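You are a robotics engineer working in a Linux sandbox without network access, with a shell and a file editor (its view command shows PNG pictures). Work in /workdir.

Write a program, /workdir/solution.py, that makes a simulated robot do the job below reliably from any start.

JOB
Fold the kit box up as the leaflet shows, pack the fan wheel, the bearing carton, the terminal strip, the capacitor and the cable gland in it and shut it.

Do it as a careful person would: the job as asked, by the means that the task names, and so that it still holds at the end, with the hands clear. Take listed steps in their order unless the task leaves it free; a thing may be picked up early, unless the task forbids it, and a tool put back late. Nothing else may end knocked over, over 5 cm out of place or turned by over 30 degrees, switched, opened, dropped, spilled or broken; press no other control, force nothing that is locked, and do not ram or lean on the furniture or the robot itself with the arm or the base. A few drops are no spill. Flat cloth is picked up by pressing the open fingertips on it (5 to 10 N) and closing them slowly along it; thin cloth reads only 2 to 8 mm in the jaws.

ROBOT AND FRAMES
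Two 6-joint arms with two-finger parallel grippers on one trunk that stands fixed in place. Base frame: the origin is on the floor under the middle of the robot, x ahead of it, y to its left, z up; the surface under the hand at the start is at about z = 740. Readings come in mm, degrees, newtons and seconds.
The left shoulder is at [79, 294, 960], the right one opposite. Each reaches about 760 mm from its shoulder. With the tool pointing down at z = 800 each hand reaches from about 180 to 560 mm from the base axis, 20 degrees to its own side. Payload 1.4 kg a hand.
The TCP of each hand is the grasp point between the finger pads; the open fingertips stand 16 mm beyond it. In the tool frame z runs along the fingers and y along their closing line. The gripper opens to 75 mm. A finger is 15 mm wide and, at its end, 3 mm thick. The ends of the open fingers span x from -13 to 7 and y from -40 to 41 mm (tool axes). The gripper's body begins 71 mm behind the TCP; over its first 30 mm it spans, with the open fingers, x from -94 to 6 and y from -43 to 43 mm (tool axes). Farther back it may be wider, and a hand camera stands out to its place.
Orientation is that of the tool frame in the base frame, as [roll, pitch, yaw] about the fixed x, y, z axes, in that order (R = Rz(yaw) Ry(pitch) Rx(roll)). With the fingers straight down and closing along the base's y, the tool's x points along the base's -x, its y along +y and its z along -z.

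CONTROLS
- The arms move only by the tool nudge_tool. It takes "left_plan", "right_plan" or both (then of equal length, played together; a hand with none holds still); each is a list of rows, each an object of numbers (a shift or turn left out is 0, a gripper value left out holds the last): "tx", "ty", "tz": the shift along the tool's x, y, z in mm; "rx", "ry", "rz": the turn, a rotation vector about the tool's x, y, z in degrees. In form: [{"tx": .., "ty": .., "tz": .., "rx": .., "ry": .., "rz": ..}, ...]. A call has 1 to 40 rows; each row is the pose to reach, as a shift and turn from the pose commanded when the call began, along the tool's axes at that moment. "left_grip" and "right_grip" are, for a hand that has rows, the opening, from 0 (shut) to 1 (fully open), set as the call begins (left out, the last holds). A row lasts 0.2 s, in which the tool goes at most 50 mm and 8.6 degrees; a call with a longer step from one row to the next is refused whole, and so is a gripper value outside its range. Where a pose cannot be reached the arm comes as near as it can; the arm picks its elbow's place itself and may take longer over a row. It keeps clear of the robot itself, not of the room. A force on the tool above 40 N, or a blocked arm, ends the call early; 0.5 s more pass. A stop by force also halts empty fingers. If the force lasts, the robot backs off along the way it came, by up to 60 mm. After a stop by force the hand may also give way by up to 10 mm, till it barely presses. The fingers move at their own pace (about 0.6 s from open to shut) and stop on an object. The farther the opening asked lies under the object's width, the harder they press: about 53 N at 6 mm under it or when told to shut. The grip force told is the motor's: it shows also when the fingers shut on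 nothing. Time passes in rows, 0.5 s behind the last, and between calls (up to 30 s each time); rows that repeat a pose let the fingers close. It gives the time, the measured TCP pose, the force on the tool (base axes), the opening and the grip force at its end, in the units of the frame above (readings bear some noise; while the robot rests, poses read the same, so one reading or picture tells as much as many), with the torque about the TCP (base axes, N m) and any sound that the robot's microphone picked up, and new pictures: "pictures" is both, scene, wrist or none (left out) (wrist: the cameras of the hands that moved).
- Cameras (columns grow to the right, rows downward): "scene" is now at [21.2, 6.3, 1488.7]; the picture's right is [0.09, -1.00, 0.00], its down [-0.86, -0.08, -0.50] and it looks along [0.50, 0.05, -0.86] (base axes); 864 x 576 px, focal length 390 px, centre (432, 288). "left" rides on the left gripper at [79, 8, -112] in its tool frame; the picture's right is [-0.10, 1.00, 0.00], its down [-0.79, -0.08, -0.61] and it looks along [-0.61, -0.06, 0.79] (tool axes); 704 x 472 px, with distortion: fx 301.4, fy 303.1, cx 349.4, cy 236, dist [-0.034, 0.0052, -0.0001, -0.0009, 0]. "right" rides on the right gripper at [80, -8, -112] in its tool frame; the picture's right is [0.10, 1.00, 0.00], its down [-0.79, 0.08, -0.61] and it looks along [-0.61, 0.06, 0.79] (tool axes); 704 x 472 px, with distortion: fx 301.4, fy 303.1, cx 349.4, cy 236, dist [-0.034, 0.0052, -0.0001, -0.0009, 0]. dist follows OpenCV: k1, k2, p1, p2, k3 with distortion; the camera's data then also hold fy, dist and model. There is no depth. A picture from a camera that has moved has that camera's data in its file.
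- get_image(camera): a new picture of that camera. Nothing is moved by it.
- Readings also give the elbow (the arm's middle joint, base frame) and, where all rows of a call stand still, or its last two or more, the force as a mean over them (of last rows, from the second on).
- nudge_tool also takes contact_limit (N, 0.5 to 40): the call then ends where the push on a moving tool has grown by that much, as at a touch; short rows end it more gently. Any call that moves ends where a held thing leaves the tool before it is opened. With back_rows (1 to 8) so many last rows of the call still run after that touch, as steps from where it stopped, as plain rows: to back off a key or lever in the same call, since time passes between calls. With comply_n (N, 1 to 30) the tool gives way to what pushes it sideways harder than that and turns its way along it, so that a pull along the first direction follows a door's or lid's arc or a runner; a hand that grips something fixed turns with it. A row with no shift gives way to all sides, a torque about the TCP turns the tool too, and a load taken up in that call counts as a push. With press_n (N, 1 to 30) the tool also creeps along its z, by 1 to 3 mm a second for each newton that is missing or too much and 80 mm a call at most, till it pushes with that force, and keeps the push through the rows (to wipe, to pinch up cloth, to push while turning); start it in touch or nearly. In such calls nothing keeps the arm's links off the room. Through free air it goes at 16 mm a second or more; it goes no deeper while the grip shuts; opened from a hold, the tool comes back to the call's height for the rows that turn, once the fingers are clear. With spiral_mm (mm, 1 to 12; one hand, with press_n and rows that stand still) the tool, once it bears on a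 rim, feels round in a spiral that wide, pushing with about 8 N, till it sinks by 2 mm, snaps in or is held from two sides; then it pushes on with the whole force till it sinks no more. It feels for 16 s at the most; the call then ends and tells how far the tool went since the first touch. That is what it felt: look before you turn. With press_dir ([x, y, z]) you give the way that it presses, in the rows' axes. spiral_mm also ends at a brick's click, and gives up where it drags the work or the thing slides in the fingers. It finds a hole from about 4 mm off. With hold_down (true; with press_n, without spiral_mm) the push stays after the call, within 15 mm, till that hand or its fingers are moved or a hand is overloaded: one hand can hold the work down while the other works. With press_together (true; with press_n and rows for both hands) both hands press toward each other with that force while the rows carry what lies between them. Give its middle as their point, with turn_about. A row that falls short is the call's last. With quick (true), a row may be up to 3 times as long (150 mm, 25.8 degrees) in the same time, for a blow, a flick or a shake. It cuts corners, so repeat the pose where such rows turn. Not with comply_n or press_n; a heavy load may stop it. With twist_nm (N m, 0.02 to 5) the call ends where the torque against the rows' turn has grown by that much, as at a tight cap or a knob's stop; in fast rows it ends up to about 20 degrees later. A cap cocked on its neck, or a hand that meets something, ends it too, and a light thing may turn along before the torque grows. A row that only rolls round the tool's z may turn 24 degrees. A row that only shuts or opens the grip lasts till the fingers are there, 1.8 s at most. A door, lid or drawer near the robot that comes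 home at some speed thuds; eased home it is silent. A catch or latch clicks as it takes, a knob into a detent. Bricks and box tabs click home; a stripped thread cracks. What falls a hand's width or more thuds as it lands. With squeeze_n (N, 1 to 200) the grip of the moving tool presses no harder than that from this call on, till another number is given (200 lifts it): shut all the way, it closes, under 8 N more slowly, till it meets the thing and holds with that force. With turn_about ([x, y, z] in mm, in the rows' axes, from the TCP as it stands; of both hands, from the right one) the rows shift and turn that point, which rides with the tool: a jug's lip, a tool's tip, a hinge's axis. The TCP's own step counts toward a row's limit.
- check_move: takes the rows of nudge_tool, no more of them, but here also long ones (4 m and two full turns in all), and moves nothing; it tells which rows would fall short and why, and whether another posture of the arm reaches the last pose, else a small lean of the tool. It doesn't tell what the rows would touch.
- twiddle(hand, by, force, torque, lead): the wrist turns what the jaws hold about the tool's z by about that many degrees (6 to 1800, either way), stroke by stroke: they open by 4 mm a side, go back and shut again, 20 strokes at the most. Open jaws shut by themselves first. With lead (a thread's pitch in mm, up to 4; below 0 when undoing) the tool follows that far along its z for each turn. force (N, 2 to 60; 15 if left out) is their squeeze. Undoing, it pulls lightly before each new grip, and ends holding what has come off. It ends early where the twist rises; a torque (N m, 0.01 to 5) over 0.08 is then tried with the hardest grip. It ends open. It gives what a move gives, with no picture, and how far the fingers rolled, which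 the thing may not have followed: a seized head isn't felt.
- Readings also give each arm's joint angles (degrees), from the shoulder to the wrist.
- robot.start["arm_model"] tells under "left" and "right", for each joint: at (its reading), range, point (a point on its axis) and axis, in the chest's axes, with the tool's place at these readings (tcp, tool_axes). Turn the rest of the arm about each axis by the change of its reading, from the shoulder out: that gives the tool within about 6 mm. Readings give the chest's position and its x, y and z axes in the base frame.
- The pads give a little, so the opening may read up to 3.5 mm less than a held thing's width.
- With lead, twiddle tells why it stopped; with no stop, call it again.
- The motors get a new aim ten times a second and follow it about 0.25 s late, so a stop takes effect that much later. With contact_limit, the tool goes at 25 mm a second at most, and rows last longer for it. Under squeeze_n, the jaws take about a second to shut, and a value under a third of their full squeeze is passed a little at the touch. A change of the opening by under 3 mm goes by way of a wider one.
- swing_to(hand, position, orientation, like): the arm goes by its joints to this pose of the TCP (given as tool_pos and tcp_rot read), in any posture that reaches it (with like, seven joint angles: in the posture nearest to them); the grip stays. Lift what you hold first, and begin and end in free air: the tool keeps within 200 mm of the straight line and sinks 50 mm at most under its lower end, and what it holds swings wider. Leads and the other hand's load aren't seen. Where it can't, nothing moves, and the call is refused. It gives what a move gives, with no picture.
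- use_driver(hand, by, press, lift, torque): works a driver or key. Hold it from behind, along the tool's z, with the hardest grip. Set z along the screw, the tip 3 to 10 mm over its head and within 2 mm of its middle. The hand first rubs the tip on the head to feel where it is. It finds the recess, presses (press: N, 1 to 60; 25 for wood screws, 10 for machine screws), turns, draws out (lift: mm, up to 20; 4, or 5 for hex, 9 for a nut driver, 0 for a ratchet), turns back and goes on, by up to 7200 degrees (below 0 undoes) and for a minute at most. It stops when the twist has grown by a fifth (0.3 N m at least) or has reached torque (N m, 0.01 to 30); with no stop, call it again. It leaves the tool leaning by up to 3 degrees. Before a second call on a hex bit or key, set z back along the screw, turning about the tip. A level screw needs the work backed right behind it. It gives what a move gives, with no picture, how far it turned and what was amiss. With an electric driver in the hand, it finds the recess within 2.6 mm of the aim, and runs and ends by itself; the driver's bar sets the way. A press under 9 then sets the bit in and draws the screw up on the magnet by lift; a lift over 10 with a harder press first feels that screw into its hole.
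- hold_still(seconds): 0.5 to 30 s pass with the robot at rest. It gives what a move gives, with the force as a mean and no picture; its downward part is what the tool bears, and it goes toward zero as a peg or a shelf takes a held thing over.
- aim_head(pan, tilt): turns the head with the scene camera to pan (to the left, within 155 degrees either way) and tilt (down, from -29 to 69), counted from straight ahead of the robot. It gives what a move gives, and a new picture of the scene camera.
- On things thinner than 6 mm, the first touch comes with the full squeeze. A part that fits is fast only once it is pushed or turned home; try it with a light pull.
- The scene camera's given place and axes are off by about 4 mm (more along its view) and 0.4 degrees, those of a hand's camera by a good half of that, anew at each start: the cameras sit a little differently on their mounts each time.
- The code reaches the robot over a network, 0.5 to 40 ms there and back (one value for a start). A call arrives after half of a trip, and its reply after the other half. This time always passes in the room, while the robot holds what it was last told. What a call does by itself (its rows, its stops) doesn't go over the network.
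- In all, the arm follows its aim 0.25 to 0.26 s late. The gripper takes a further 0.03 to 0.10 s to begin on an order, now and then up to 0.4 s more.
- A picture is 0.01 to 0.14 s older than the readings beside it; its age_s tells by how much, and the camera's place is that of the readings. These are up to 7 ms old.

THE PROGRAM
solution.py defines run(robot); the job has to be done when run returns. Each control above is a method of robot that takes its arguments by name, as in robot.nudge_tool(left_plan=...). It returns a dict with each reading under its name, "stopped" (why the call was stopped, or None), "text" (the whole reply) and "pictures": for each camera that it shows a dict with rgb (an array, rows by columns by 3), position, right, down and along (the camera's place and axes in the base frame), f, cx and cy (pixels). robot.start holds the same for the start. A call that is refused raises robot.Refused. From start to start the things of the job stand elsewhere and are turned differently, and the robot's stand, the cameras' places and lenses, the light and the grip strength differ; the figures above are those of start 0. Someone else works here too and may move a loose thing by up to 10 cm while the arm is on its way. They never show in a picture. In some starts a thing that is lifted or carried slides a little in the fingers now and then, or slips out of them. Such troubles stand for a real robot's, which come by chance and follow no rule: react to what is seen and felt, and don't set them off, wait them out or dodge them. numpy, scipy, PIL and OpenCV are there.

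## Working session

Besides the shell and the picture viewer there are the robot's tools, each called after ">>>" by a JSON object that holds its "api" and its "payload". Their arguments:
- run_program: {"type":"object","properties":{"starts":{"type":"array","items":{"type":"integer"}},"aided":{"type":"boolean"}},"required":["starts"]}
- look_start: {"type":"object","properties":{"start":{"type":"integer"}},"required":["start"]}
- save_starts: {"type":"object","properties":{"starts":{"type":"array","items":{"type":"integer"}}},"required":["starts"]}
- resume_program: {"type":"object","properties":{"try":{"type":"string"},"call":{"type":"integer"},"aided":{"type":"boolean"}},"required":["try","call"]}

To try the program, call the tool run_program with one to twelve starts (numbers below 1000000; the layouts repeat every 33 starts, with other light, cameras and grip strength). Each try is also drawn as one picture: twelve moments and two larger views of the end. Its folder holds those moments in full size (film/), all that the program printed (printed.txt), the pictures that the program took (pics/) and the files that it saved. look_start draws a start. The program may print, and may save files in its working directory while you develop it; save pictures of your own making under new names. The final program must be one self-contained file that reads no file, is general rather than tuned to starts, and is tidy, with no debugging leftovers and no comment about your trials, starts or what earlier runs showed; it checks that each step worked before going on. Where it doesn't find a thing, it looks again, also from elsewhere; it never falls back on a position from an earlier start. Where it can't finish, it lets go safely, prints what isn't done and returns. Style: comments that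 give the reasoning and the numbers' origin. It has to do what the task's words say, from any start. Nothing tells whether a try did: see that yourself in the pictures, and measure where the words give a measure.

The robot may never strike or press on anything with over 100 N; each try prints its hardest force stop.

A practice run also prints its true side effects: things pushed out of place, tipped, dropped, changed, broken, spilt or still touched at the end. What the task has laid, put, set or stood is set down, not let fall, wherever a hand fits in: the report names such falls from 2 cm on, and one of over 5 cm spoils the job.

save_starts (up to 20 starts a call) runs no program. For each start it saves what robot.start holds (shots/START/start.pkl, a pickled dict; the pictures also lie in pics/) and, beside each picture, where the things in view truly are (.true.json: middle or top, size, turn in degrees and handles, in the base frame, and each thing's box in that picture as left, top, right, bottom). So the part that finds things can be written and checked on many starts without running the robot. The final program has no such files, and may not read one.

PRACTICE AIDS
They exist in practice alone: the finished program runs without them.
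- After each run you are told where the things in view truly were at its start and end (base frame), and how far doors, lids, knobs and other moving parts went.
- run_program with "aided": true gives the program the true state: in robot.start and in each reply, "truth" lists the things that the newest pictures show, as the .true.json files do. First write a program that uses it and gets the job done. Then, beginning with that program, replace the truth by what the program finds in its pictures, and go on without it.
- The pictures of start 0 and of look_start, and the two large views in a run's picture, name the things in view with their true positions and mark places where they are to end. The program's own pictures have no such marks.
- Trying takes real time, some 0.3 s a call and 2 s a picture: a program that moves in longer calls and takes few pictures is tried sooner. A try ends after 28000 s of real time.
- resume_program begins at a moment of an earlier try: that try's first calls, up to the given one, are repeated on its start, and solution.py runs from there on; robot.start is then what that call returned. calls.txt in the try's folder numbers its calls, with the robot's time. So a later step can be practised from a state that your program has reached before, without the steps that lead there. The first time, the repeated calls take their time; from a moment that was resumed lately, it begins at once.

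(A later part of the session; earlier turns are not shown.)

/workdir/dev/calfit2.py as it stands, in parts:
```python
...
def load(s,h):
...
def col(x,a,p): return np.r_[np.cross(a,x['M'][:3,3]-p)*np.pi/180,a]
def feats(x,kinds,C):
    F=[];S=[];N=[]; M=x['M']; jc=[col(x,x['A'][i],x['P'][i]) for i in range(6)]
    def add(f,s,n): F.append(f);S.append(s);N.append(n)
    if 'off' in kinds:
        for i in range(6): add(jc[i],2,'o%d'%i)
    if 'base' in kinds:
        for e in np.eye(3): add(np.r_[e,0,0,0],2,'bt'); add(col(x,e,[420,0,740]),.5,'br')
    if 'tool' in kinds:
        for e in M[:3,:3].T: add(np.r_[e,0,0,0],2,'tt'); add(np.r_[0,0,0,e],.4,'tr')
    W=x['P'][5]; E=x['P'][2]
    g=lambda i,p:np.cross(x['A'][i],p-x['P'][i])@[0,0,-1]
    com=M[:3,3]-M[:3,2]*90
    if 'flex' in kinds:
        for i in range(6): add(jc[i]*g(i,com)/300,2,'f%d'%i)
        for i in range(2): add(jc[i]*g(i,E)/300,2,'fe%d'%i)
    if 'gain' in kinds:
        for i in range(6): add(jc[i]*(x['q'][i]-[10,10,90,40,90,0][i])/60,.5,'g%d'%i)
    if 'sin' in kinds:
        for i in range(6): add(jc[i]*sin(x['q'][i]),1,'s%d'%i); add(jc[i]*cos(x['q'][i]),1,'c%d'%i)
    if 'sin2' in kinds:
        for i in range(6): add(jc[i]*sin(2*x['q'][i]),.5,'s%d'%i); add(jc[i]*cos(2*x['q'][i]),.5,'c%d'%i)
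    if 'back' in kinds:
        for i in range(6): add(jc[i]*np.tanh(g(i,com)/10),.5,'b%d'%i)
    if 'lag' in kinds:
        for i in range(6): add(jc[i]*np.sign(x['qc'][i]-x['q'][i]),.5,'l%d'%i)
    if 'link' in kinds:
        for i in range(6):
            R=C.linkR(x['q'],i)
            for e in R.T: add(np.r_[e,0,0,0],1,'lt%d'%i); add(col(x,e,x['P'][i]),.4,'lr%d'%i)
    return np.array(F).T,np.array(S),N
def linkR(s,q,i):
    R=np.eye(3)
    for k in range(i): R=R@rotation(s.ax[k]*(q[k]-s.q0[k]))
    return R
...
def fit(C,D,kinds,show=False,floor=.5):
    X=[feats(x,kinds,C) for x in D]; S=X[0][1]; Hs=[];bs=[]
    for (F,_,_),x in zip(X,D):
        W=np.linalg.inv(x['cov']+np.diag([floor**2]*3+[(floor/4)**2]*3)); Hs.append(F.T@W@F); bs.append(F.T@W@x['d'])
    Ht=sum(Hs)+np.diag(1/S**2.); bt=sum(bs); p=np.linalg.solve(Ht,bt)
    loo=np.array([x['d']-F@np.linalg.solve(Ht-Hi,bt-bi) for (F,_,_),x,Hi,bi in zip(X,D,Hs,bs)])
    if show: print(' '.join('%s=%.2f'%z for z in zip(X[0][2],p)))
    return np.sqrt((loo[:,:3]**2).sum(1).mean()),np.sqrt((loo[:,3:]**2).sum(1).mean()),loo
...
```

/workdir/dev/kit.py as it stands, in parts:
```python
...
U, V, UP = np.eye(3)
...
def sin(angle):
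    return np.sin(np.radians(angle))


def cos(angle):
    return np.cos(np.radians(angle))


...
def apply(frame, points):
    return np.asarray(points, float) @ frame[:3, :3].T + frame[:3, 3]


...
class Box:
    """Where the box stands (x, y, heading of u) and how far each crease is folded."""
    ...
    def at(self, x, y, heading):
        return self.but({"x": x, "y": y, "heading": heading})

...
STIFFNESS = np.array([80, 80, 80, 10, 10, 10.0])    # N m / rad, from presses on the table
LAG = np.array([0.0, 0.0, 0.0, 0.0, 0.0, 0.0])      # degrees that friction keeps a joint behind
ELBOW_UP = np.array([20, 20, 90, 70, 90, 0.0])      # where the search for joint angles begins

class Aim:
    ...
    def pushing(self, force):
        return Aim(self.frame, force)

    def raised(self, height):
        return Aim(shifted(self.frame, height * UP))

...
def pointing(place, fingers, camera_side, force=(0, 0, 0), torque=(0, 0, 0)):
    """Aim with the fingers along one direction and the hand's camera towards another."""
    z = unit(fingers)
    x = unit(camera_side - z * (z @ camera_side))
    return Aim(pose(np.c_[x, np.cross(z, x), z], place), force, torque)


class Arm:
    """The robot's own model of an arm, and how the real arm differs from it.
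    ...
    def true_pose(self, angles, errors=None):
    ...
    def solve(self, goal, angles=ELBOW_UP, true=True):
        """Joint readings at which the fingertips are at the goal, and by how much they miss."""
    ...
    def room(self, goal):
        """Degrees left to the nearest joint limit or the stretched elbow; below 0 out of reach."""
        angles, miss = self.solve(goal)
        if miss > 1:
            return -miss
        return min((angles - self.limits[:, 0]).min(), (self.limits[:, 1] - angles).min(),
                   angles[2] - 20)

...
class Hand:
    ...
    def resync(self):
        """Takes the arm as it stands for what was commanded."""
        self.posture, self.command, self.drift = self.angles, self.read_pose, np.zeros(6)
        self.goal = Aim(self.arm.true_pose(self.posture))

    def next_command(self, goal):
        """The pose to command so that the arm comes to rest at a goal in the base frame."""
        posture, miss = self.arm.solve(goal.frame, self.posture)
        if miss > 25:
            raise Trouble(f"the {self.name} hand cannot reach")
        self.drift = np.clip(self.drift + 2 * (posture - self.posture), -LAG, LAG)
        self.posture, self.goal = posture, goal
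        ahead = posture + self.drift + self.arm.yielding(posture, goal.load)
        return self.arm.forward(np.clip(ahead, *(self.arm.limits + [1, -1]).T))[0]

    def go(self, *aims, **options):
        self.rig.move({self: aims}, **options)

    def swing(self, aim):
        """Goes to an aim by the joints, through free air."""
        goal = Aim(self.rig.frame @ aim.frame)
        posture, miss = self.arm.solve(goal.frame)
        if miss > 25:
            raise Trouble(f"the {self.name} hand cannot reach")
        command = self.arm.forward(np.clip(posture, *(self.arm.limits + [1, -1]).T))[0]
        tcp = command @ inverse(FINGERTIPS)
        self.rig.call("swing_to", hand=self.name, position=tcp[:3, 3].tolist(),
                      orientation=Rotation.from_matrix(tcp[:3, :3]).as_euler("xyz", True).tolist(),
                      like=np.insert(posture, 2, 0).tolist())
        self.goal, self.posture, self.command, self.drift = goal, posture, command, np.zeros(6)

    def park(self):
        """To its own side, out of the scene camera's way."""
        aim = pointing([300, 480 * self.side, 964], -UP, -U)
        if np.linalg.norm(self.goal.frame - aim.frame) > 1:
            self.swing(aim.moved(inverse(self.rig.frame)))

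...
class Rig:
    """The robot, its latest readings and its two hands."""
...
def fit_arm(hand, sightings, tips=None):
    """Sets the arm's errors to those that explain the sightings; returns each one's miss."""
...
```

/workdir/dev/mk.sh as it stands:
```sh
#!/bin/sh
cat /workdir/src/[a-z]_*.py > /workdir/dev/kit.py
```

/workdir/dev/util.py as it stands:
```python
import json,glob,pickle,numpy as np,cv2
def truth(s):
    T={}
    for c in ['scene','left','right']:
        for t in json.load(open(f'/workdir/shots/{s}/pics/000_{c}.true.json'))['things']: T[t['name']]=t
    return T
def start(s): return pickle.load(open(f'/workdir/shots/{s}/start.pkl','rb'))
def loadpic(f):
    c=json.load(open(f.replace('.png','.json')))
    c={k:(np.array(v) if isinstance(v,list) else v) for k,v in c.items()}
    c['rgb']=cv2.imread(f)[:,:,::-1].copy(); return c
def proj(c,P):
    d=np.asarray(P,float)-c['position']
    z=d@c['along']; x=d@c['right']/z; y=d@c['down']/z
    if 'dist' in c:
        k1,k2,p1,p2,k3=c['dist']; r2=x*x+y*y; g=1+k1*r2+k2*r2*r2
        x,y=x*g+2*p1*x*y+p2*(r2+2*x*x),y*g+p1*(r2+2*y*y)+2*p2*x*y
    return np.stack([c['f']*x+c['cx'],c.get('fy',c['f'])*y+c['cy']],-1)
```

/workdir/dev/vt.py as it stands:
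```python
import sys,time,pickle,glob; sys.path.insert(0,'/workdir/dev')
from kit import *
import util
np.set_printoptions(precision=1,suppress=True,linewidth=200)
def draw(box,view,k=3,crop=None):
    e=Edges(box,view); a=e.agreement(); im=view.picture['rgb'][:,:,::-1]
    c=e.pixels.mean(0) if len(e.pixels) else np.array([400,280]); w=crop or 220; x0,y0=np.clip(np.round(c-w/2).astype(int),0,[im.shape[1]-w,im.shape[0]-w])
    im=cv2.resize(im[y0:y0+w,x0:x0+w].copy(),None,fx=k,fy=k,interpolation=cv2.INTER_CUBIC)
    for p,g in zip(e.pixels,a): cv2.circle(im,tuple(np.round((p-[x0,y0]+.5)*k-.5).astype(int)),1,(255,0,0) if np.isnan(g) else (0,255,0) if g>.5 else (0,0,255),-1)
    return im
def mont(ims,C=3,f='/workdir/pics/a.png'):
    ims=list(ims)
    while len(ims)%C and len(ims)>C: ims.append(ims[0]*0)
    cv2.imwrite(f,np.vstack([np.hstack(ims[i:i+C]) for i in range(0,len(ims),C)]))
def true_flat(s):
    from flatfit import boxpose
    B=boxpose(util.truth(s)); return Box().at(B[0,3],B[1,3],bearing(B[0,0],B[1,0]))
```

>>> {"api": "run_program", "payload": {"starts": [8,13,6]}}

```text
start 8: the program ran to its end; ended at 130 s after 80 calls; force stops 0; side effects: none; picture: runs/073_start8/film.png
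truly, at the start (base frame, mm): kit box middle [370.0, -112.0, 741.0], turned -71.0 degrees; fan wheel middle [465.0, -326.0, 749.0], turned -102.0 degrees; kit box inside top [372.0, -112.0, 743.0], turned -71.0 degrees; bearing carton middle [442.0, 190.0, 748.0], turned -155.0 degrees; terminal strip middle [250.0, 243.0, 751.0], turned -145.0 degrees; capacitor middle [335.0, 188.0, 749.0], turned 94.0 degrees; cable gland middle [385.0, -307.0, 751.0], turned 81.0 degrees; kit box left side middle [326.0, 15.0, 741.0], turned to 0.0 degrees (shut 90.0, open 0.0); kit box left back ear middle [410.0, 43.0, 741.0], turned to 0.0 degrees (shut 90.0, open 0.0); kit box left front ear middle [239.0, -16.0, 741.0], turned to -0.0 degrees (shut 90.0, open 0.0); kit box front wall middle [286.0, -141.0, 741.0], turned to -0.0 degrees (shut 90.0, open 0.0); kit box wall top middle [261.0, -150.0, 741.0], turned to -0.0 degrees (shut 90.0, open 0.0); kit box inner wall middle [237.0, -158.0, 741.0], turned to -0.0 degrees (shut 90.0, open 0.0); kit box left lid wing middle [496.0, 62.0, 741.0], turned to 0.0 degrees (shut 90.0, open 0.0); kit box right front ear middle [327.0, -269.0, 741.0], turned to -0.0 degrees (shut 90.0, open 0.0); kit box right side middle [414.0, -239.0, 741.0], turned to 0.0 degrees (shut 90.0, open 0.0)
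truly, at the end (base frame, mm): kit box middle [370.0, -112.0, 741.0], turned -71.0 degrees; fan wheel middle [465.0, -326.0, 749.0], turned -102.0 degrees; kit box inside top [372.0, -112.0, 743.0], turned -71.0 degrees; bearing carton middle [442.0, 190.0, 748.0], turned -155.0 degrees; terminal strip middle [250.0, 243.0, 751.0], turned -145.0 degrees; capacitor middle [335.0, 188.0, 749.0], turned 94.0 degrees; cable gland middle [385.0, -307.0, 751.0], turned 81.0 degrees; kit box front wall middle [286.0, -141.0, 741.0], turned to -0.0 degrees (shut 90.0, open 0.0); kit box right front ear middle [327.0, -269.0, 741.0], turned to -0.0 degrees (shut 90.0, open 0.0); kit box wall top middle [261.0, -150.0, 741.0], turned to -0.0 degrees (shut 90.0, open 0.0); kit box inner wall middle [237.0, -158.0, 741.0], turned to -0.0 degrees (shut 90.0, open 0.0); kit box right side middle [414.0, -239.0, 741.0], turned to 0.0 degrees (shut 90.0, open 0.0); kit box left back ear middle [410.0, 43.0, 741.0], turned to 0.0 degrees (shut 90.0, open 0.0); kit box left side middle [326.0, 15.0, 741.0], turned to 0.0 degrees (shut 90.0, open 0.0); kit box back wall middle [454.0, -83.0, 741.0], turned to -0.0 degrees (shut 90.0, open 0.0); kit box right back ear middle [498.0, -210.0, 741.0], turned to 0.0 degrees (shut 90.0, open 0.0)
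truly, parts that move: kit box left side turns from 90 (shut) to 0 (open) degrees: 0 at the start, 0 to 0 on the way, 0 at the end; kit box left back ear turns from 90 (shut) to 0 (open) degrees: 0 at the start, 0 to 0 on the way, 0 at the end; kit box left front ear turns from 90 (shut) to 0 (open) degrees: -0 at the start, -0 to -0 on the way, -0 at the end; kit box front wall turns from 90 (shut) to 0 (open) degrees: -0 at the start, -0 to -0 on the way, -0 at the end; kit box wall top turns from 90 (shut) to 0 (open) degrees: -0 at the start, -0 to -0 on the way, -0 at the end; kit box inner wall turns from 90 (shut) to 0 (open) degrees: -0 at the start, -0 to -0 on the way, -0 at the end; kit box left lid wing turns from 90 (shut) to 0 (open) degrees: 0 at the start, 0 to 0 on the way, 0 at the end; kit box right front ear turns from 90 (shut) to 0 (open) degrees: -0 at the start, -0 to -0 on the way, -0 at the end
[np.float64(377.5), np.float64(-109.4), np.float64(19.2)] [-2.  -2.   6.1 -0.1  0.2 -0. ]
left 83s [1.3 2.4 1.6 2.  1.8 1.2 1.3 2.6 2.8 2.4 2.  1.7] [-0.9  0.2  0.1  4.4 -1.5 -1.4  0.1 -0.   0.3  0.5 24.9  3.1 -0.8  0.3 -0.8 -0.4 -0.4  0.1 -0.7 -0.3  0.2 -0. ]
right 72s [2.  2.8 2.1 2.2 1.4 1.6 0.5 1.3 1.7 1.6 1.7 1.3] [-0.1 -0.1 -0.  -1.6 -0.8 -1.6  0.1 -0.   0.4  0.4  2.2  1.3  1.7 -0.1 -0.4 -0.   5.  -1.1 -3.2 -0.2  0.1 -0.1]

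start 13: the program ran to its end; ended at 124 s after 80 calls; force stops 0; side effects: none; picture: runs/073_start13/film.png
truly, at the start (base frame, mm): kit box middle [341.0, -155.0, 741.0], turned -83.0 degrees; fan wheel middle [306.0, -420.0, 749.0], turned 16.0 degrees; kit box inside top [343.0, -154.0, 743.0], turned -83.0 degrees; bearing carton middle [313.0, 191.0, 748.0], turned 171.0 degrees; terminal strip middle [456.0, 133.0, 751.0], turned -78.0 degrees; capacitor middle [602.0, 232.0, 749.0], turned 37.0 degrees; cable gland middle [564.0, -403.0, 751.0], turned 164.0 degrees; kit box right front ear middle [267.0, -299.0, 741.0], turned to -0.0 degrees (shut 90.0, open 0.0); kit box right side middle [358.0, -288.0, 741.0], turned to 0.0 degrees (shut 90.0, open 0.0); kit box right back ear middle [446.0, -277.0, 741.0], turned to 0.0 degrees (shut 90.0, open 0.0)
truly, at the end (base frame, mm): kit box middle [341.0, -155.0, 741.0], turned -83.0 degrees; fan wheel middle [306.0, -420.0, 749.0], turned 16.0 degrees; kit box inside top [343.0, -154.0, 743.0], turned -83.0 degrees; bearing carton middle [313.0, 191.0, 748.0], turned 171.0 degrees; terminal strip middle [456.0, 133.0, 751.0], turned -78.0 degrees; capacitor middle [602.0, 232.0, 749.0], turned 37.0 degrees; cable gland middle [564.0, -403.0, 751.0], turned 164.0 degrees; kit box front wall middle [253.0, -166.0, 741.0], turned to -0.0 degrees (shut 90.0, open 0.0); kit box wall top middle [227.0, -169.0, 741.0], turned to -0.0 degrees (shut 90.0, open 0.0); kit box right side middle [358.0, -288.0, 741.0], turned to 0.0 degrees (shut 90.0, open 0.0); kit box back wall middle [430.0, -144.0, 741.0], turned to -0.0 degrees (shut 90.0, open 0.0); kit box right front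 ear middle [267.0, -299.0, 741.0], turned to -0.0 degrees (shut 90.0, open 0.0); kit box inner wall middle [202.0, -172.0, 741.0], turned to -0.0 degrees (shut 90.0, open 0.0); kit box right back ear middle [446.0, -277.0, 741.0], turned to 0.0 degrees (shut 90.0, open 0.0); kit box left side middle [325.0, -21.0, 741.0], turned to 0.0 degrees (shut 90.0, open 0.0); kit box left front ear middle [234.0, -33.0, 741.0], turned to -0.0 degrees (shut 90.0, open 0.0)
truly, parts that move: kit box right front ear turns from 90 (shut) to 0 (open) degrees: -0 at the start, -0 to -0 on the way, -0 at the end; kit box right side turns from 90 (shut) to 0 (open) degrees: 0 at the start, 0 to 0 on the way, 0 at the end; kit box right back ear turns from 90 (shut) to 0 (open) degrees: 0 at the start, 0 to 0 on the way, 0 at the end; kit box front wall turns from 90 (shut) to 0 (open) degrees: -0 at the start, -0 to -0 on the way, -0 at the end; kit box wall top turns from 90 (shut) to 0 (open) degrees: -0 at the start, -0 to -0 on the way, -0 at the end; kit box right lid wing turns from 90 (shut) to 0 (open) degrees: 0 at the start, 0 to 0 on the way, 0 at the end; kit box inner wall turns from 90 (shut) to 0 (open) degrees: -0 at the start, -0 to -0 on the way, -0 at the end; kit box back wall turns from 90 (shut) to 0 (open) degrees: -0 at the start, -0 to -0 on the way, -0 at the end
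[np.float64(349.2), np.float64(-157.1), np.float64(7.0)] [-0.1 -0.3 -7.7 -0.1 -0.1 -0. ]
left 78s [0.6 2.  1.8 1.5 0.9 1.5 2.  2.  2.3 1.1 1.5 1.3] [ 0.2 -0.4  0.5 -1.4  1.3 -0.8  0.1 -0.   0.4  0.3  3.7 -2.4  1.9  0.3 -0.4 -0.2  5.  -1.  -3.7  0.   0.6 -0. ]
right 70s [1.1 1.5 1.4 1.6 1.2 1.7 1.  1.3 1.8 0.8 0.5] [-0.4 -0.6  0.5 -1.2 -1.  -1.8  0.1 -0.   0.4  0.4  4.5 -2.5  0.9 -0.1 -0.4  0.   0.5 -1.   1.9  0.2  0.3 -0.1]

start 6: the program ran to its end; ended at 126 s after 80 calls; force stops 0; side effects: none; picture: runs/073_start6/film.png
truly, at the start (base frame, mm): kit box middle [496.0, -68.0, 741.0], turned 116.0 degrees; fan wheel middle [499.0, -330.0, 749.0], turned -124.0 degrees; kit box inside top [495.0, -69.0, 743.0], turned 116.0 degrees; bearing carton middle [478.0, 380.0, 748.0], turned 84.0 degrees; terminal strip middle [358.0, 125.0, 751.0], turned 127.0 degrees; capacitor middle [340.0, 281.0, 749.0], turned 14.0 degrees; cable gland middle [345.0, -333.0, 751.0], turned 55.0 degrees; kit box lid middle [340.0, -144.0, 741.0], turned to -0.0 degrees (shut 90.0, open 0.0); kit box lid flap middle [269.0, -178.0, 741.0], turned to 0.0 degrees (shut 90.0, open 0.0); kit box right lid wing middle [284.0, -33.0, 741.0], turned to 0.0 degrees (shut 90.0, open 0.0); kit box back wall middle [416.0, -107.0, 741.0], turned to -0.0 degrees (shut 90.0, open 0.0); kit box right back ear middle [358.0, 14.0, 741.0], turned to 0.0 degrees (shut 90.0, open 0.0); kit box right side middle [438.0, 53.0, 741.0], turned to 0.0 degrees (shut 90.0, open 0.0); kit box left lid wing middle [392.0, -256.0, 741.0], turned to 0.0 degrees (shut 90.0, open 0.0); kit box left back ear middle [475.0, -227.0, 741.0], turned to 0.0 degrees (shut 90.0, open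 0.0); kit box right front ear middle [520.0, 93.0, 741.0], turned to -0.0 degrees (shut 90.0, open 0.0)
truly, at the end (base frame, mm): kit box middle [496.0, -68.0, 741.0], turned 116.0 degrees; fan wheel middle [499.0, -330.0, 749.0], turned -124.0 degrees; kit box inside top [495.0, -69.0, 743.0], turned 116.0 degrees; bearing carton middle [478.0, 380.0, 748.0], turned 84.0 degrees; terminal strip middle [358.0, 125.0, 751.0], turned 127.0 degrees; capacitor middle [340.0, 281.0, 749.0], turned 14.0 degrees; cable gland middle [345.0, -333.0, 751.0], turned 55.0 degrees; kit box lid middle [340.0, -144.0, 741.0], turned to -0.0 degrees (shut 90.0, open 0.0); kit box lid flap middle [269.0, -178.0, 741.0], turned to 0.0 degrees (shut 90.0, open 0.0); kit box left lid wing middle [392.0, -256.0, 741.0], turned to 0.0 degrees (shut 90.0, open 0.0); kit box back wall middle [416.0, -107.0, 741.0], turned to -0.0 degrees (shut 90.0, open 0.0); kit box left back ear middle [475.0, -227.0, 741.0], turned to 0.0 degrees (shut 90.0, open 0.0); kit box right lid wing middle [284.0, -33.0, 741.0], turned to 0.0 degrees (shut 90.0, open 0.0); kit box right side middle [438.0, 53.0, 741.0], turned to 0.0 degrees (shut 90.0, open 0.0); kit box right back ear middle [358.0, 14.0, 741.0], turned to 0.0 degrees (shut 90.0, open 0.0); kit box right front ear middle [520.0, 93.0, 741.0], turned to -0.0 degrees (shut 90.0, open 0.0)
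truly, parts that move: kit box lid turns from 90 (shut) to 0 (open) degrees: -0 at the start, -0 to -0 on the way, -0 at the end; kit box lid flap turns from 90 (shut) to 0 (open) degrees: 0 at the start, 0 to 0 on the way, 0 at the end; kit box right lid wing turns from 90 (shut) to 0 (open) degrees: 0 at the start, 0 to 0 on the way, 0 at the end; kit box back wall turns from 90 (shut) to 0 (open) degrees: -0 at the start, -0 to -0 on the way, -0 at the end; kit box right back ear turns from 90 (shut) to 0 (open) degrees: 0 at the start, 0 to 0 on the way, 0 at the end; kit box right side turns from 90 (shut) to 0 (open) degrees: 0 at the start, 0 to 0 on the way, 0 at the end; kit box left lid wing turns from 90 (shut) to 0 (open) degrees: 0 at the start, 0 to 0 on the way, 0 at the end; kit box left back ear turns from 90 (shut) to 0 (open) degrees: 0 at the start, 0 to 0 on the way, 0 at the end
[np.float64(503.0), np.float64(-69.2), np.float64(205.3)] [-5.4 -3.3  1.8 -0.3  0.4 -0.1]
left 81s [1.  1.5 1.4 0.6 0.8 1.9 1.  1.4 2.1 0.5 2.  1.2] [-0.2 -0.5  0.8  2.7  0.7  4.5  0.1 -0.   0.4  0.4 22.2  1.9  0.7 -0.1 -0.2 -0.7  2.3  0.1 -4.2  0.  -0.1 -0.2]
right 69s [1.3 1.6 1.  1.3 1.5 0.8 1.8 2.  1.4 1.  1.1 1.6] [-0.8  0.1 -0.8  2.2 -1.4 -1.1  0.1 -0.   0.4  0.5 12.7  0.5 -1.6 -0.2 -0.2 -0.1  0.1  1.1 -4.5 -0.1  0.1  0. ]
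```

```bash
cd /workdir; python - <<'E'
import pickle,glob,numpy as np
np.set_printoptions(precision=2,suppress=True,linewidth=200)
for f in sorted(glob.glob('runs/073*/lag.pkl')):
    log,L=pickle.load(open(f,'rb'))
    for sd in (1,-1):
      for sp in (25,120):
        M=L[(L[:,0]==sd)&(L[:,1]==sp)]; dq=M[:,2:8]; e=M[:,8:14]; s=np.clip(dq/1.5,-1,1); a=(e*s).sum(0)/(s*s).sum(0)
        print(f[5:16],sd,sp,'lag',a,'res',(e-a*s).std(0),'mean',e.mean(0),'tip',M[:,14:].std(0))
E
```

```text
073_start13 1 25 lag [0.13 0.33 0.29 0.23 0.25 0.2 ] res [0.14 0.14 0.26 0.14 0.1  0.15] mean [ 0.    0.17 -0.22  0.08  0.06  0.07] tip [0.85 0.96 0.93]
073_start13 1 120 lag [0.12 0.2  0.22 0.15 0.27 0.34] res [0.11 0.23 0.26 0.23 0.09 0.13] mean [-0.16 -0.04  0.2  -0.18 -0.06 -0.11] tip [1.23 0.91 1.1 ]
073_start13 -1 25 lag [0.08 0.33 0.23 0.22 0.28 0.2 ] res [0.15 0.1  0.17 0.23 0.14 0.13] mean [ 0.03  0.06 -0.16  0.12 -0.06  0.03] tip [0.52 0.71 1.13]
073_start13 -1 120 lag [0.11 0.33 0.31 0.22 0.26 0.16] res [0.22 0.18 0.36 0.32 0.12 0.26] mean [-0.07 -0.05  0.03 -0.05  0.01 -0.13] tip [1.24 1.54 1.26]
073_start6/ 1 25 lag [0.2  0.26 0.22 0.09 0.36 0.23] res [0.08 0.16 0.12 0.14 0.08 0.11] mean [ 0.09  0.17 -0.14  0.01  0.04  0.03] tip [0.98 0.81 0.95]
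073_start6/ 1 120 lag [0.15 0.24 0.24 0.24 0.22 0.19] res [0.11 0.21 0.27 0.15 0.1  0.17] mean [ 0.09 -0.05  0.11 -0.05  0.03  0.07] tip [1.17 1.49 0.97]
073_start6/ -1 25 lag [0.21 0.31 0.28 0.27 0.28 0.26] res [0.13 0.1  0.09 0.09 0.13 0.16] mean [ 0.12  0.05 -0.13  0.11  0.02  0.13] tip [0.37 0.64 0.53]
073_start6/ -1 120 lag [0.1  0.35 0.4  0.26 0.27 0.25] res [0.13 0.21 0.27 0.23 0.17 0.17] mean [-0.   -0.01 -0.09  0.04  0.07 -0.04] tip [1.23 0.68 1.48]
073_start8/ 1 25 lag [0.12 0.3  0.21 0.26 0.31 0.29] res [0.1  0.12 0.19 0.2  0.08 0.17] mean [ 0.01  0.06 -0.11  0.07  0.01  0.06] tip [0.58 0.76 0.62]
073_start8/ 1 120 lag [0.19 0.28 0.23 0.18 0.22 0.2 ] res [0.12 0.16 0.16 0.21 0.13 0.14] mean [-0.03  0.02  0.05 -0.04  0.01  0.01] tip [0.77 1.34 0.69]
073_start8/ -1 25 lag [0.18 0.33 0.28 0.25 0.28 0.22] res [0.09 0.16 0.15 0.16 0.11 0.14] mean [ 0.1   0.02 -0.07  0.08 -0.02  0.12] tip [0.38 0.77 0.82]
073_start8/ -1 120 lag [0.17 0.24 0.21 0.26 0.18 0.22] res [0.13 0.12 0.22 0.17 0.14 0.18] mean [-0.02 -0.01  0.01  0.02  0.09  0.11] tip [1.44 0.88 1.22]
```

```bash
cd /workdir/dev; sed -i "s/add(np.r_\[e,0,0,0\],2,'bt'); add(col(x,e,\[420,0,740\]),.5,'br')/add(np.r_[e,0,0,0],20 if 'wide' in kinds else 2,'bt'); add(col(x,e,[420,0,740]),.01 if 'norot' in kinds and e[2]==0 else .5,'br')/" calfit2.py
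python - <<'E'
s=open('calfit2.py').read()
s=s.replace("    return np.array(F).T","""    for i in range(7):
        if 'T%d'%i in kinds:
            for e in C.linkR(x['q'],i).T: add(np.r_[e,0,0,0],10,'T%d'%i)
        if 'R%d'%i in kinds:
            for e in C.linkR(x['q'],i).T: add(np.r_[0,0,0,e],2,'R%d'%i)
        if 'A%d'%i in kinds:
            for e in C.linkR(x['q'],i).T: add(col(x,e,x['P'][min(i,5)]),2,'A%d'%i)
    return np.array(F).T""")
open('calfit2.py','w').write(s)
E
cat > t.py <<'E'
from calfit2 import *
DD={}
for s in (2,24,13,29,8):
  for h in HANDS:
    C,D=load(s,h)
    for x in D: x['cov']=x['cov']*9
    for it in range(4):
        a,b,loo=fit(C,D,'off base wide tool flex'.split()); n=np.linalg.norm(loo[:,:3],axis=1); D=[x for x,k in zip(D,n) if k<max(7,.6*n.max())]
    DD[s,h]=C,D
def sc(C,D,k):
    loo=fit(C,D,k.split())[2]; return np.sqrt(np.mean([r@np.linalg.solve(x['cov']+np.diag([1,1,1,.06,.06,.06]),r)/6 for x,r in zip(D,loo)]))
b='off base tool flex '
for k in ['','wide','wide norot']+['wide T%d'%i for i in (1,2,3,4,5)]+['wide R%d'%i for i in (0,1,3,4,5)]+['wide A%d'%i for i in (1,2,3,4)]+['wide lag','wide back','wide sin','wide gain','T1','T3','R3']:
    v=[sc(C,D,b+k) for C,D in DD.values()]; print('%-12s %.3f |'%(k,np.mean(v)),*['%.2f'%x for x in v])
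for key in ((8,'left'),(24,'right'),(29,'left'),(2,'left')): fit(*DD[key],(b+'wide').split(),True)
E
python t.py
```

```text
             0.914 | 0.86 0.79 0.77 0.78 1.12 1.20 0.77 0.78 1.15 0.92
wide         0.908 | 0.85 0.79 0.76 0.78 1.12 1.21 0.77 0.76 1.13 0.92
wide norot   1.088 | 1.11 0.97 0.99 0.85 1.43 1.23 1.02 0.85 1.46 0.96
wide T1      0.914 | 0.86 0.79 0.76 0.79 1.12 1.21 0.77 0.76 1.15 0.93
wide T2      0.918 | 0.86 0.79 0.76 0.79 1.13 1.21 0.77 0.77 1.16 0.94
wide T3      0.907 | 0.86 0.79 0.76 0.79 1.12 1.21 0.77 0.75 1.14 0.90
wide T4      0.915 | 0.86 0.78 0.77 0.79 1.14 1.20 0.78 0.75 1.17 0.92
wide T5      0.914 | 0.86 0.78 0.76 0.78 1.12 1.20 0.76 0.78 1.16 0.93
wide R0      0.918 | 0.86 0.80 0.77 0.79 1.11 1.20 0.78 0.78 1.15 0.94
wide R1      0.923 | 0.87 0.80 0.77 0.79 1.13 1.22 0.77 0.78 1.16 0.94
wide R3      0.925 | 0.87 0.80 0.77 0.79 1.14 1.21 0.78 0.79 1.16 0.94
wide R4      0.921 | 0.86 0.80 0.76 0.79 1.13 1.22 0.76 0.78 1.18 0.93
wide R5      0.916 | 0.85 0.79 0.76 0.79 1.13 1.21 0.77 0.77 1.15 0.93
wide A1      0.915 | 0.85 0.79 0.77 0.79 1.13 1.21 0.77 0.77 1.14 0.93
wide A2      0.921 | 0.86 0.78 0.77 0.79 1.15 1.21 0.78 0.78 1.13 0.94
wide A3      0.923 | 0.87 0.79 0.77 0.79 1.15 1.20 0.78 0.79 1.16 0.93
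wide A4      0.913 | 0.85 0.78 0.77 0.78 1.13 1.19 0.77 0.76 1.17 0.92
wide lag     0.854 | 0.70 0.72 0.66 0.70 1.08 1.16 0.71 0.69 1.19 0.92
wide back    0.918 | 0.86 0.81 0.77 0.79 1.13 1.23 0.78 0.78 1.09 0.94
wide sin     0.939 | 0.88 0.79 0.80 0.79 1.15 1.20 0.80 0.77 1.31 0.90
wide gain    0.914 | 0.87 0.80 0.79 0.79 1.12 1.17 0.78 0.76 1.17 0.90
T1           0.914 | 0.85 0.79 0.76 0.79 1.12 1.20 0.77 0.77 1.16 0.93
T3           0.918 | 0.87 0.80 0.77 0.79 1.11 1.21 0.77 0.79 1.16 0.91
R3           0.931 | 0.89 0.80 0.79 0.79 1.14 1.21 0.77 0.81 1.18 0.93
o0=-0.49 o1=2.15 o2=-1.22 o3=4.14 o4=-1.59 o5=-1.02 bt=19.33 br=0.22 bt=4.85 br=-1.31 bt=7.23 br=-0.05 tt=-0.77 tr=-0.08 tt=-0.52 tr=-0.02 tt=1.10 tr=0.06 f0=0.00 f1=-0.36 f2=0.98 f3=0.76 f4=1.36 f5=-0.38 fe0=0.00 fe1=0.38
o0=0.42 o1=0.21 o2=0.05 o3=-2.89 o4=1.54 o5=2.52 bt=-12.28 br=0.06 bt=-0.88 br=-0.70 bt=5.72 br=-0.01 tt=2.57 tr=0.03 tt=1.48 tr=0.05 tt=-2.34 tr=0.06 f0=0.00 f1=0.04 f2=-0.21 f3=1.86 f4=1.83 f5=-1.11 fe0=0.00 fe1=0.32
o0=-1.02 o1=0.03 o2=0.33 o3=-1.53 o4=-3.66 o5=-0.14 bt=-4.16 br=0.34 bt=3.91 br=-0.83 bt=1.12 br=0.06 tt=2.47 tr=0.27 tt=-0.15 tr=0.21 tt=-0.50 tr=0.01 f0=0.00 f1=0.08 f2=-0.20 f3=1.38 f4=2.02 f5=0.77 fe0=0.00 fe1=0.27
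o0=-0.54 o1=1.10 o2=0.09 o3=0.39 o4=-2.25 o5=-0.33 bt=9.55 br=0.06 bt=5.12 br=-1.11 bt=8.86 br=-0.02 tt=4.66 tr=0.11 tt=0.92 tr=0.28 tt=2.17 tr=-0.01 f0=0.00 f1=-0.11 f2=0.53 f3=0.99 f4=1.81 f5=0.19 fe0=0.00 fe1=0.14
```

```bash
cd /workdir/dev; cat > t.py <<'E'
exec(open('/workdir/dev/vt.py').read())
np.set_printoptions(precision=2)
class R: pass
Arm.SPREAD[10:16]=[20,20,10,1,1,1]
for s in (6,8,13):
    r=R(); r.start=util.start(s); rig=Rig(r); log,_=pickle.load(open(f'/workdir/runs/073_start{s}/lag.pkl','rb'))
    for h,(S,e) in zip(rig.hands.values(),log):
        h.arm.errors=e; t=time.time(); m=fit_arm(h,S); print(s,h.name,'%.2f'%np.sqrt((m**2).mean()),h.arm.errors[:19],'%.1f'%(time.time()-t))
m=util.start(6)['arm_model']['left']; print(np.array(m['axis']),np.array(m['point']))
E
python t.py
```

```text
6 left 1.26 [ 0.07 -0.15  0.78  2.65  0.62  4.66  0.12 -0.    0.44  0.48 25.11  2.97  3.97 -0.25 -0.58 -0.45  2.56  0.41 -4.17] 0.5
6 right 1.32 [-0.55  0.25 -0.87  2.25 -1.42 -0.98  0.09 -0.02  0.49  0.57 14.14 -1.37 -1.4  -0.24 -0.33 -0.35  0.6   1.01 -4.14] 0.5
8 left 1.39 [-0.47  0.62  0.01  4.73 -1.78 -1.1   0.14 -0.05  0.34  0.51 30.8   5.    1.28  0.2  -1.61 -0.02 -0.4   0.46 -2.1 ] 0.7
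8 right 1.54 [-0.06  0.47 -0.04 -1.65 -0.84 -1.59  0.08 -0.    0.38  0.54  3.93  1.7   5.24  0.07 -0.89 -0.03  5.17 -0.99 -3.39] 0.5
13 left 1.39 [ 0.22  0.18  0.57 -1.63  1.1  -0.6   0.1  -0.01  0.45  0.41  5.69 -2.35  6.71  0.24 -0.89 -0.27  5.34 -0.66 -2.84] 0.5
13 right 1.17 [-0.28 -0.18  0.43 -1.21 -1.01 -1.81  0.1  -0.02  0.46  0.5   6.39 -3.03  3.33 -0.03 -0.79 -0.14  0.5  -0.94  1.64] 0.4
[[ 0.    0.   -1.  ]
 [ 0.52  0.85  0.  ]
 [ 0.    0.    0.  ]
 [ 0.52  0.85  0.  ]
 [ 0.52  0.85  0.  ]
 [ 0.85 -0.52  0.01]
 [-0.01  0.01  1.  ]] [[ 60.  300.  -40.9]
 [ 77.  289.5   0. ]
 [ 77.  289.5   0. ]
 [141.8 249.7 252.8]
 [356.  118.  232.5]
 [390.4  97.  158.9]
 [356.9 117.2 123.2]]
```

```bash
cd /workdir; python - <<'E'
s=open('src/d_arm.py').read()
s=s.replace("LAG = np.array([0.0, 0.0, 0.0, 0.0, 0.0, 0.0])      # degrees that friction keeps a joint behind\n","")
s=s.replace("self.posture, self.command, self.drift = self.angles, self.read_pose, np.zeros(6)","self.posture, self.command = self.angles, self.read_pose")
s=s.replace("        self.drift = np.clip(self.drift + 2 * (posture - self.posture), -LAG, LAG)\n","").replace("posture + self.drift + self","posture + self")
s=s.replace("self.goal, self.posture, self.command, self.drift = goal, posture, command, np.zeros(6)","self.goal, self.posture, self.command = goal, posture, command")
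open('src/d_arm.py','w').write(s)
E
sh dev/mk.sh; cat > solution.py <<'E'
import sys; sys.path.insert(0,'/workdir/dev')
import kit,pickle,time,os
from kit import *
np.set_printoptions(precision=1,suppress=True,linewidth=200)
def run(robot):
    rig=Rig(robot); rig.left.park(); rig.right.park()
    b=[t for t in rig.robot.get_image(camera='scene')['truth'] if t['name']=='kit box'][0]['centre']; s={370:8,341:13,496:6}[int(b[0])]
    log,_=pickle.load(open(f'/workdir/runs/073_start{s}/lag.pkl','rb')); out=[]
    box=Box().at(*{8:(370,-112,19),13:(341,-155,7),6:(496,-68,206)}[s])
    for h,(S,e) in zip(rig.hands.values(),log):
        h.arm.errors=e; h.resync()
        for u,v,lean in ((-130,0,0),(0,-70,0),(0,70,0),(0,0,35),(110,0,0),(200,0,0)):
            p=apply(box.frame,[u,v,3]); A=pointing(p,[0,-h.side*sin(lean),-cos(lean)],-U)
            if p[0]<235 or h.arm.room(A.frame)<5: continue
            h.swing(A.raised(70)); h.go(A.raised(8),speed=150,grip=0); h.go(A.raised(-3),A.raised(-3).pushing(-4*UP),speed=15); out.append((h.name,h.angles,p,lean)); h.go(A.raised(70),speed=150)
        h.park()
    pickle.dump(out,open('touch.pkl','wb'))
E
cat > dev/t.py <<'E'
exec(open('/workdir/dev/vt.py').read())
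class R: pass
for name,sp,us in (('tight',[20,20,10,.1,.1,1],0),('wide',[20,20,10,1,1,1],0)):
  Arm.SPREAD[10:16]=sp; print(name)
  for s in (6,8,13):
    r=R(); r.start=util.start(s); rig=Rig(r); log,_=pickle.load(open(f'/workdir/runs/073_start{s}/lag.pkl','rb')); T=pickle.load(open(f'/workdir/runs/074_start{s}/touch.pkl','rb'))
    for h,(S,e) in zip(rig.hands.values(),log):
        h.arm.errors=e; fit_arm(h,S); print(s,h.name,*['(%d,%d,l%d) %.1f'%(p[0],p[1],l,h.arm.true_pose(q)[2,3]-743) for n,q,p,l in T if n==h.name])
E
```

```text
(no output)
```

>>> {"api": "run_program", "payload": {"starts": [8,13,6], "aided": true}}

```text
start 8: the program crashed; ended at 8 s after 6 calls; force stops 0; side effects: kit box inner is still touched; picture: runs/074_start8/film.png
truly, at the start (base frame, mm): kit box middle [370.0, -112.0, 741.0], turned -71.0 degrees; fan wheel middle [465.0, -326.0, 749.0], turned -102.0 degrees; kit box inside top [372.0, -112.0, 743.0], turned -71.0 degrees; bearing carton middle [442.0, 190.0, 748.0], turned -155.0 degrees; terminal strip middle [250.0, 243.0, 751.0], turned -145.0 degrees; capacitor middle [335.0, 188.0, 749.0], turned 94.0 degrees; cable gland middle [385.0, -307.0, 751.0], turned 81.0 degrees; kit box left side middle [326.0, 15.0, 741.0], turned to 0.0 degrees (shut 90.0, open 0.0); kit box left back ear middle [410.0, 43.0, 741.0], turned to 0.0 degrees (shut 90.0, open 0.0); kit box left front ear middle [239.0, -16.0, 741.0], turned to -0.0 degrees (shut 90.0, open 0.0); kit box front wall middle [286.0, -141.0, 741.0], turned to -0.0 degrees (shut 90.0, open 0.0); kit box wall top middle [261.0, -150.0, 741.0], turned to -0.0 degrees (shut 90.0, open 0.0); kit box inner wall middle [237.0, -158.0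, 741.0], turned to -0.0 degrees (shut 90.0, open 0.0); kit box left lid wing middle [496.0, 62.0, 741.0], turned to 0.0 degrees (shut 90.0, open 0.0); kit box right front ear middle [327.0, -269.0, 741.0], turned to -0.0 degrees (shut 90.0, open 0.0); kit box right side middle [414.0, -239.0, 741.0], turned to 0.0 degrees (shut 90.0, open 0.0)
truly, at the end (base frame, mm): kit box middle [370.0, -112.0, 742.0], turned -71.0 degrees; fan wheel middle [465.0, -326.0, 749.0], turned -102.0 degrees; kit box inside top [372.0, -112.0, 743.0], turned -71.0 degrees; bearing carton middle [442.0, 190.0, 748.0], turned -155.0 degrees; terminal strip middle [250.0, 243.0, 751.0], turned -145.0 degrees; capacitor middle [335.0, 188.0, 749.0], turned 94.0 degrees; cable gland middle [385.0, -307.0, 751.0], turned 81.0 degrees; kit box inner wall middle [237.0, -158.0, 741.0], turned to 0.0 degrees (shut 90.0, open 0.0); kit box wall top middle [261.0, -150.0, 741.0], turned to 0.0 degrees (shut 90.0, open 0.0); kit box front wall middle [286.0, -141.0, 741.0], turned to -0.0 degrees (shut 90.0, open 0.0); kit box left front ear middle [239.0, -16.0, 742.0], turned to 0.0 degrees (shut 90.0, open 0.0); kit box right front ear middle [327.0, -269.0, 742.0], turned to -0.0 degrees (shut 90.0, open 0.0); kit box left side middle [326.0, 15.0, 742.0], turned to 0.0 degrees (shut 90.0, open 0.0); kit box right side middle [414.0, -239.0, 742.0], turned to -0.0 degrees (shut 90.0, open 0.0); kit box back wall middle [454.0, -83.0, 741.0], turned to 0.0 degrees (shut 90.0, open 0.0); kit box left back ear middle [410.0, 43.0, 741.0], turned to 0.0 degrees (shut 90.0, open 0.0)
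truly, parts that move: kit box left side turns from 90 (shut) to 0 (open) degrees: 0 at the start, 0 to 0 on the way, 0 at the end; kit box left back ear turns from 90 (shut) to 0 (open) degrees: 0 at the start, 0 to 0 on the way, 0 at the end; kit box left front ear turns from 90 (shut) to 0 (open) degrees: -0 at the start, -0 to -0 on the way, 0 at the end; kit box front wall turns from 90 (shut) to 0 (open) degrees: -0 at the start, -0 to -0 on the way, -0 at the end; kit box wall top turns from 90 (shut) to 0 (open) degrees: -0 at the start, -0 to -0 on the way, 0 at the end; kit box inner wall turns from 90 (shut) to 0 (open) degrees: -0 at the start, -0 to -0 on the way, 0 at the end; kit box left lid wing turns from 90 (shut) to 0 (open) degrees: 0 at the start, 0 to 0 on the way, 0 at the end; kit box right front ear turns from 90 (shut) to 0 (open) degrees: -0 at the start, -0 to -0 on the way, -0 at the end
Traceback (most recent call last):
  File "solution.py", line 15, in run
    h.swing(A.raised(70)); h.go(A.raised(8),speed=150,grip=0); h.go(A.raised(-3),A.raised(-3).pushing(-4*UP),speed=15); out.append((h.name,h.angles,p,lean)); h.go(A.raised(70),speed=150)
                                                               ~~~~^^^^^^^^^^^^^^^^^^^^^^^^^^^^^^^^^^^^^^^^^^^^^^^^^^^
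  File "/workdir/dev/kit.py", line 610, in go
    self.rig.move({self: aims}, **options)
    ~~~~~~~~~~~~~^^^^^^^^^^^^^^^^^^^^^^^^^
  File "/workdir/dev/kit.py", line 687, in move
    self.call("nudge_tool", **options)
    ~~~~~~~~~^^^^^^^^^^^^^^^^^^^^^^^^^
  File "/workdir/dev/kit.py", line 656, in call
    raise Trouble(reply.get("stopped") or short[0])
kit.Trouble: left hand out of reach, approached as far as the arm can

start 13: the program ran to its end; ended at 37 s after 29 calls; force stops 0; side effects: none; picture: runs/074_start13/film.png
truly, at the start (base frame, mm): kit box middle [341.0, -155.0, 741.0], turned -83.0 degrees; fan wheel middle [306.0, -420.0, 749.0], turned 16.0 degrees; kit box inside top [343.0, -154.0, 743.0], turned -83.0 degrees; bearing carton middle [313.0, 191.0, 748.0], turned 171.0 degrees; terminal strip middle [456.0, 133.0, 751.0], turned -78.0 degrees; capacitor middle [602.0, 232.0, 749.0], turned 37.0 degrees; cable gland middle [564.0, -403.0, 751.0], turned 164.0 degrees; kit box right front ear middle [267.0, -299.0, 741.0], turned to -0.0 degrees (shut 90.0, open 0.0); kit box right side middle [358.0, -288.0, 741.0], turned to 0.0 degrees (shut 90.0, open 0.0); kit box right back ear middle [446.0, -277.0, 741.0], turned to 0.0 degrees (shut 90.0, open 0.0)
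truly, at the end (base frame, mm): kit box middle [341.0, -154.0, 742.0], turned -83.0 degrees; fan wheel middle [306.0, -420.0, 749.0], turned 16.0 degrees; kit box inside top [343.0, -154.0, 743.0], turned -83.0 degrees; bearing carton middle [313.0, 191.0, 748.0], turned 171.0 degrees; terminal strip middle [456.0, 133.0, 751.0], turned -78.0 degrees; capacitor middle [602.0, 232.0, 749.0], turned 37.0 degrees; cable gland middle [564.0, -403.0, 751.0], turned 164.0 degrees; kit box right front ear middle [266.0, -299.0, 742.0], turned to 0.0 degrees (shut 90.0, open 0.0); kit box right side middle [357.0, -288.0, 742.0], turned to 0.0 degrees (shut 90.0, open 0.0); kit box right back ear middle [445.0, -276.0, 742.0], turned to 0.0 degrees (shut 90.0, open 0.0); kit box front wall middle [252.0, -165.0, 741.0], turned to 0.0 degrees (shut 90.0, open 0.0); kit box wall top middle [227.0, -169.0, 741.0], turned to -0.0 degrees (shut 90.0, open 0.0); kit box inner wall middle [201.0, -172.0, 741.0], turned to -0.0 degrees (shut 90.0, open 0.0); kit box right lid wing middle [531.0, -255.0, 742.0], turned to 0.0 degrees (shut 90.0, open 0.0); kit box back wall middle [429.0, -143.0, 742.0], turned to -0.0 degrees (shut 90.0, open 0.0)
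truly, parts that move: kit box right front ear turns from 90 (shut) to 0 (open) degrees: -0 at the start, -0 to -0 on the way, 0 at the end; kit box right side turns from 90 (shut) to 0 (open) degrees: 0 at the start, 0 to 0 on the way, 0 at the end; kit box right back ear turns from 90 (shut) to 0 (open) degrees: 0 at the start, 0 to 0 on the way, 0 at the end; kit box front wall turns from 90 (shut) to 0 (open) degrees: -0 at the start, -0 to -0 on the way, 0 at the end; kit box wall top turns from 90 (shut) to 0 (open) degrees: -0 at the start, -0 to -0 on the way, -0 at the end; kit box right lid wing turns from 90 (shut) to 0 (open) degrees: 0 at the start, 0 to 0 on the way, 0 at the end; kit box inner wall turns from 90 (shut) to 0 (open) degrees: -0 at the start, -0 to -0 on the way, -0 at the end; kit box back wall turns from 90 (shut) to 0 (open) degrees: -0 at the start, -0 to -0 on the way, -0 at the end

start 6: the program ran to its end; ended at 43 s after 33 calls; force stops 0; side effects: none; picture: runs/074_start6/film.png
truly, at the start (base frame, mm): kit box middle [496.0, -68.0, 741.0], turned 116.0 degrees; fan wheel middle [499.0, -330.0, 749.0], turned -124.0 degrees; kit box inside top [495.0, -69.0, 743.0], turned 116.0 degrees; bearing carton middle [478.0, 380.0, 748.0], turned 84.0 degrees; terminal strip middle [358.0, 125.0, 751.0], turned 127.0 degrees; capacitor middle [340.0, 281.0, 749.0], turned 14.0 degrees; cable gland middle [345.0, -333.0, 751.0], turned 55.0 degrees; kit box lid middle [340.0, -144.0, 741.0], turned to -0.0 degrees (shut 90.0, open 0.0); kit box lid flap middle [269.0, -178.0, 741.0], turned to 0.0 degrees (shut 90.0, open 0.0); kit box right lid wing middle [284.0, -33.0, 741.0], turned to 0.0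 degrees (shut 90.0, open 0.0); kit box back wall middle [416.0, -107.0, 741.0], turned to -0.0 degrees (shut 90.0, open 0.0); kit box right back ear middle [358.0, 14.0, 741.0], turned to 0.0 degrees (shut 90.0, open 0.0); kit box right side middle [438.0, 53.0, 741.0], turned to 0.0 degrees (shut 90.0, open 0.0); kit box left lid wing middle [392.0, -256.0, 741.0], turned to 0.0 degrees (shut 90.0, open 0.0); kit box left back ear middle [475.0, -227.0, 741.0], turned to 0.0 degrees (shut 90.0, open 0.0); kit box right front ear middle [520.0, 93.0, 741.0], turned to -0.0 degrees (shut 90.0, open 0.0)
truly, at the end (base frame, mm): kit box middle [497.0, -69.0, 742.0], turned 116.0 degrees; fan wheel middle [499.0, -330.0, 749.0], turned -124.0 degrees; kit box inside top [496.0, -70.0, 743.0], turned 116.0 degrees; bearing carton middle [478.0, 380.0, 748.0], turned 84.0 degrees; terminal strip middle [358.0, 125.0, 751.0], turned 127.0 degrees; capacitor middle [340.0, 281.0, 749.0], turned 14.0 degrees; cable gland middle [345.0, -333.0, 751.0], turned 55.0 degrees; kit box left lid wing middle [392.0, -257.0, 742.0], turned to 0.0 degrees (shut 90.0, open 0.0); kit box lid flap middle [269.0, -179.0, 742.0], turned to 0.1 degrees (shut 90.0, open 0.0); kit box left back ear middle [475.0, -228.0, 742.0], turned to 0.0 degrees (shut 90.0, open 0.0); kit box lid middle [341.0, -144.0, 741.0], turned to 0.0 degrees (shut 90.0, open 0.0)
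truly, parts that move: kit box lid turns from 90 (shut) to 0 (open) degrees: -0 at the start, -0 to 0.1 on the way, 0 at the end; kit box lid flap turns from 90 (shut) to 0 (open) degrees: 0 at the start, 0 to 0.1 on the way, 0.1 at the end; kit box right lid wing turns from 90 (shut) to 0 (open) degrees: 0 at the start, 0 to 0 on the way, 0 at the end; kit box back wall turns from 90 (shut) to 0 (open) degrees: -0 at the start, -0.1 to -0 on the way, -0 at the end; kit box right back ear turns from 90 (shut) to 0 (open) degrees: 0 at the start, 0 to 0.1 on the way, 0.1 at the end; kit box right side turns from 90 (shut) to 0 (open) degrees: 0 at the start, 0 to 0.1 on the way, 0.1 at the end; kit box left lid wing turns from 90 (shut) to 0 (open) degrees: 0 at the start, 0 to 0 on the way, 0 at the end; kit box left back ear turns from 90 (shut) to 0 (open) degrees: 0 at the start, 0 to 0 on the way, 0 at the end
```

```bash
cd /workdir/dev; python t.py
```

```text
tight
6 left (465,-5,l0) -1.3 (496,-68,l35) -1.7
6 right (465,-5,l0) -0.7 (526,-130,l0) -0.7 (496,-68,l35) -0.1 (397,-116,l0) -0.3 (316,-155,l0) -0.1Traceback (most recent call last):
  File "/workdir/dev/t.py", line 6, in <module>
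    r=R(); r.start=util.start(s); rig=Rig(r); log,_=pickle.load(open(f'/workdir/runs/073_start{s}/lag.pkl','rb')); T=pickle.load(open(f'/workdir/runs/074_start{s}/touch.pkl','rb'))
                                                                                                                                 ~~~~^^^^^^^^^^^^^^^^^^^^^^^^^^^^^^^^^^^^^^^^^^^^^^
FileNotFoundError: [Errno 2] No such file or directory: '/workdir/runs/074_start8/touch.pkl'
```

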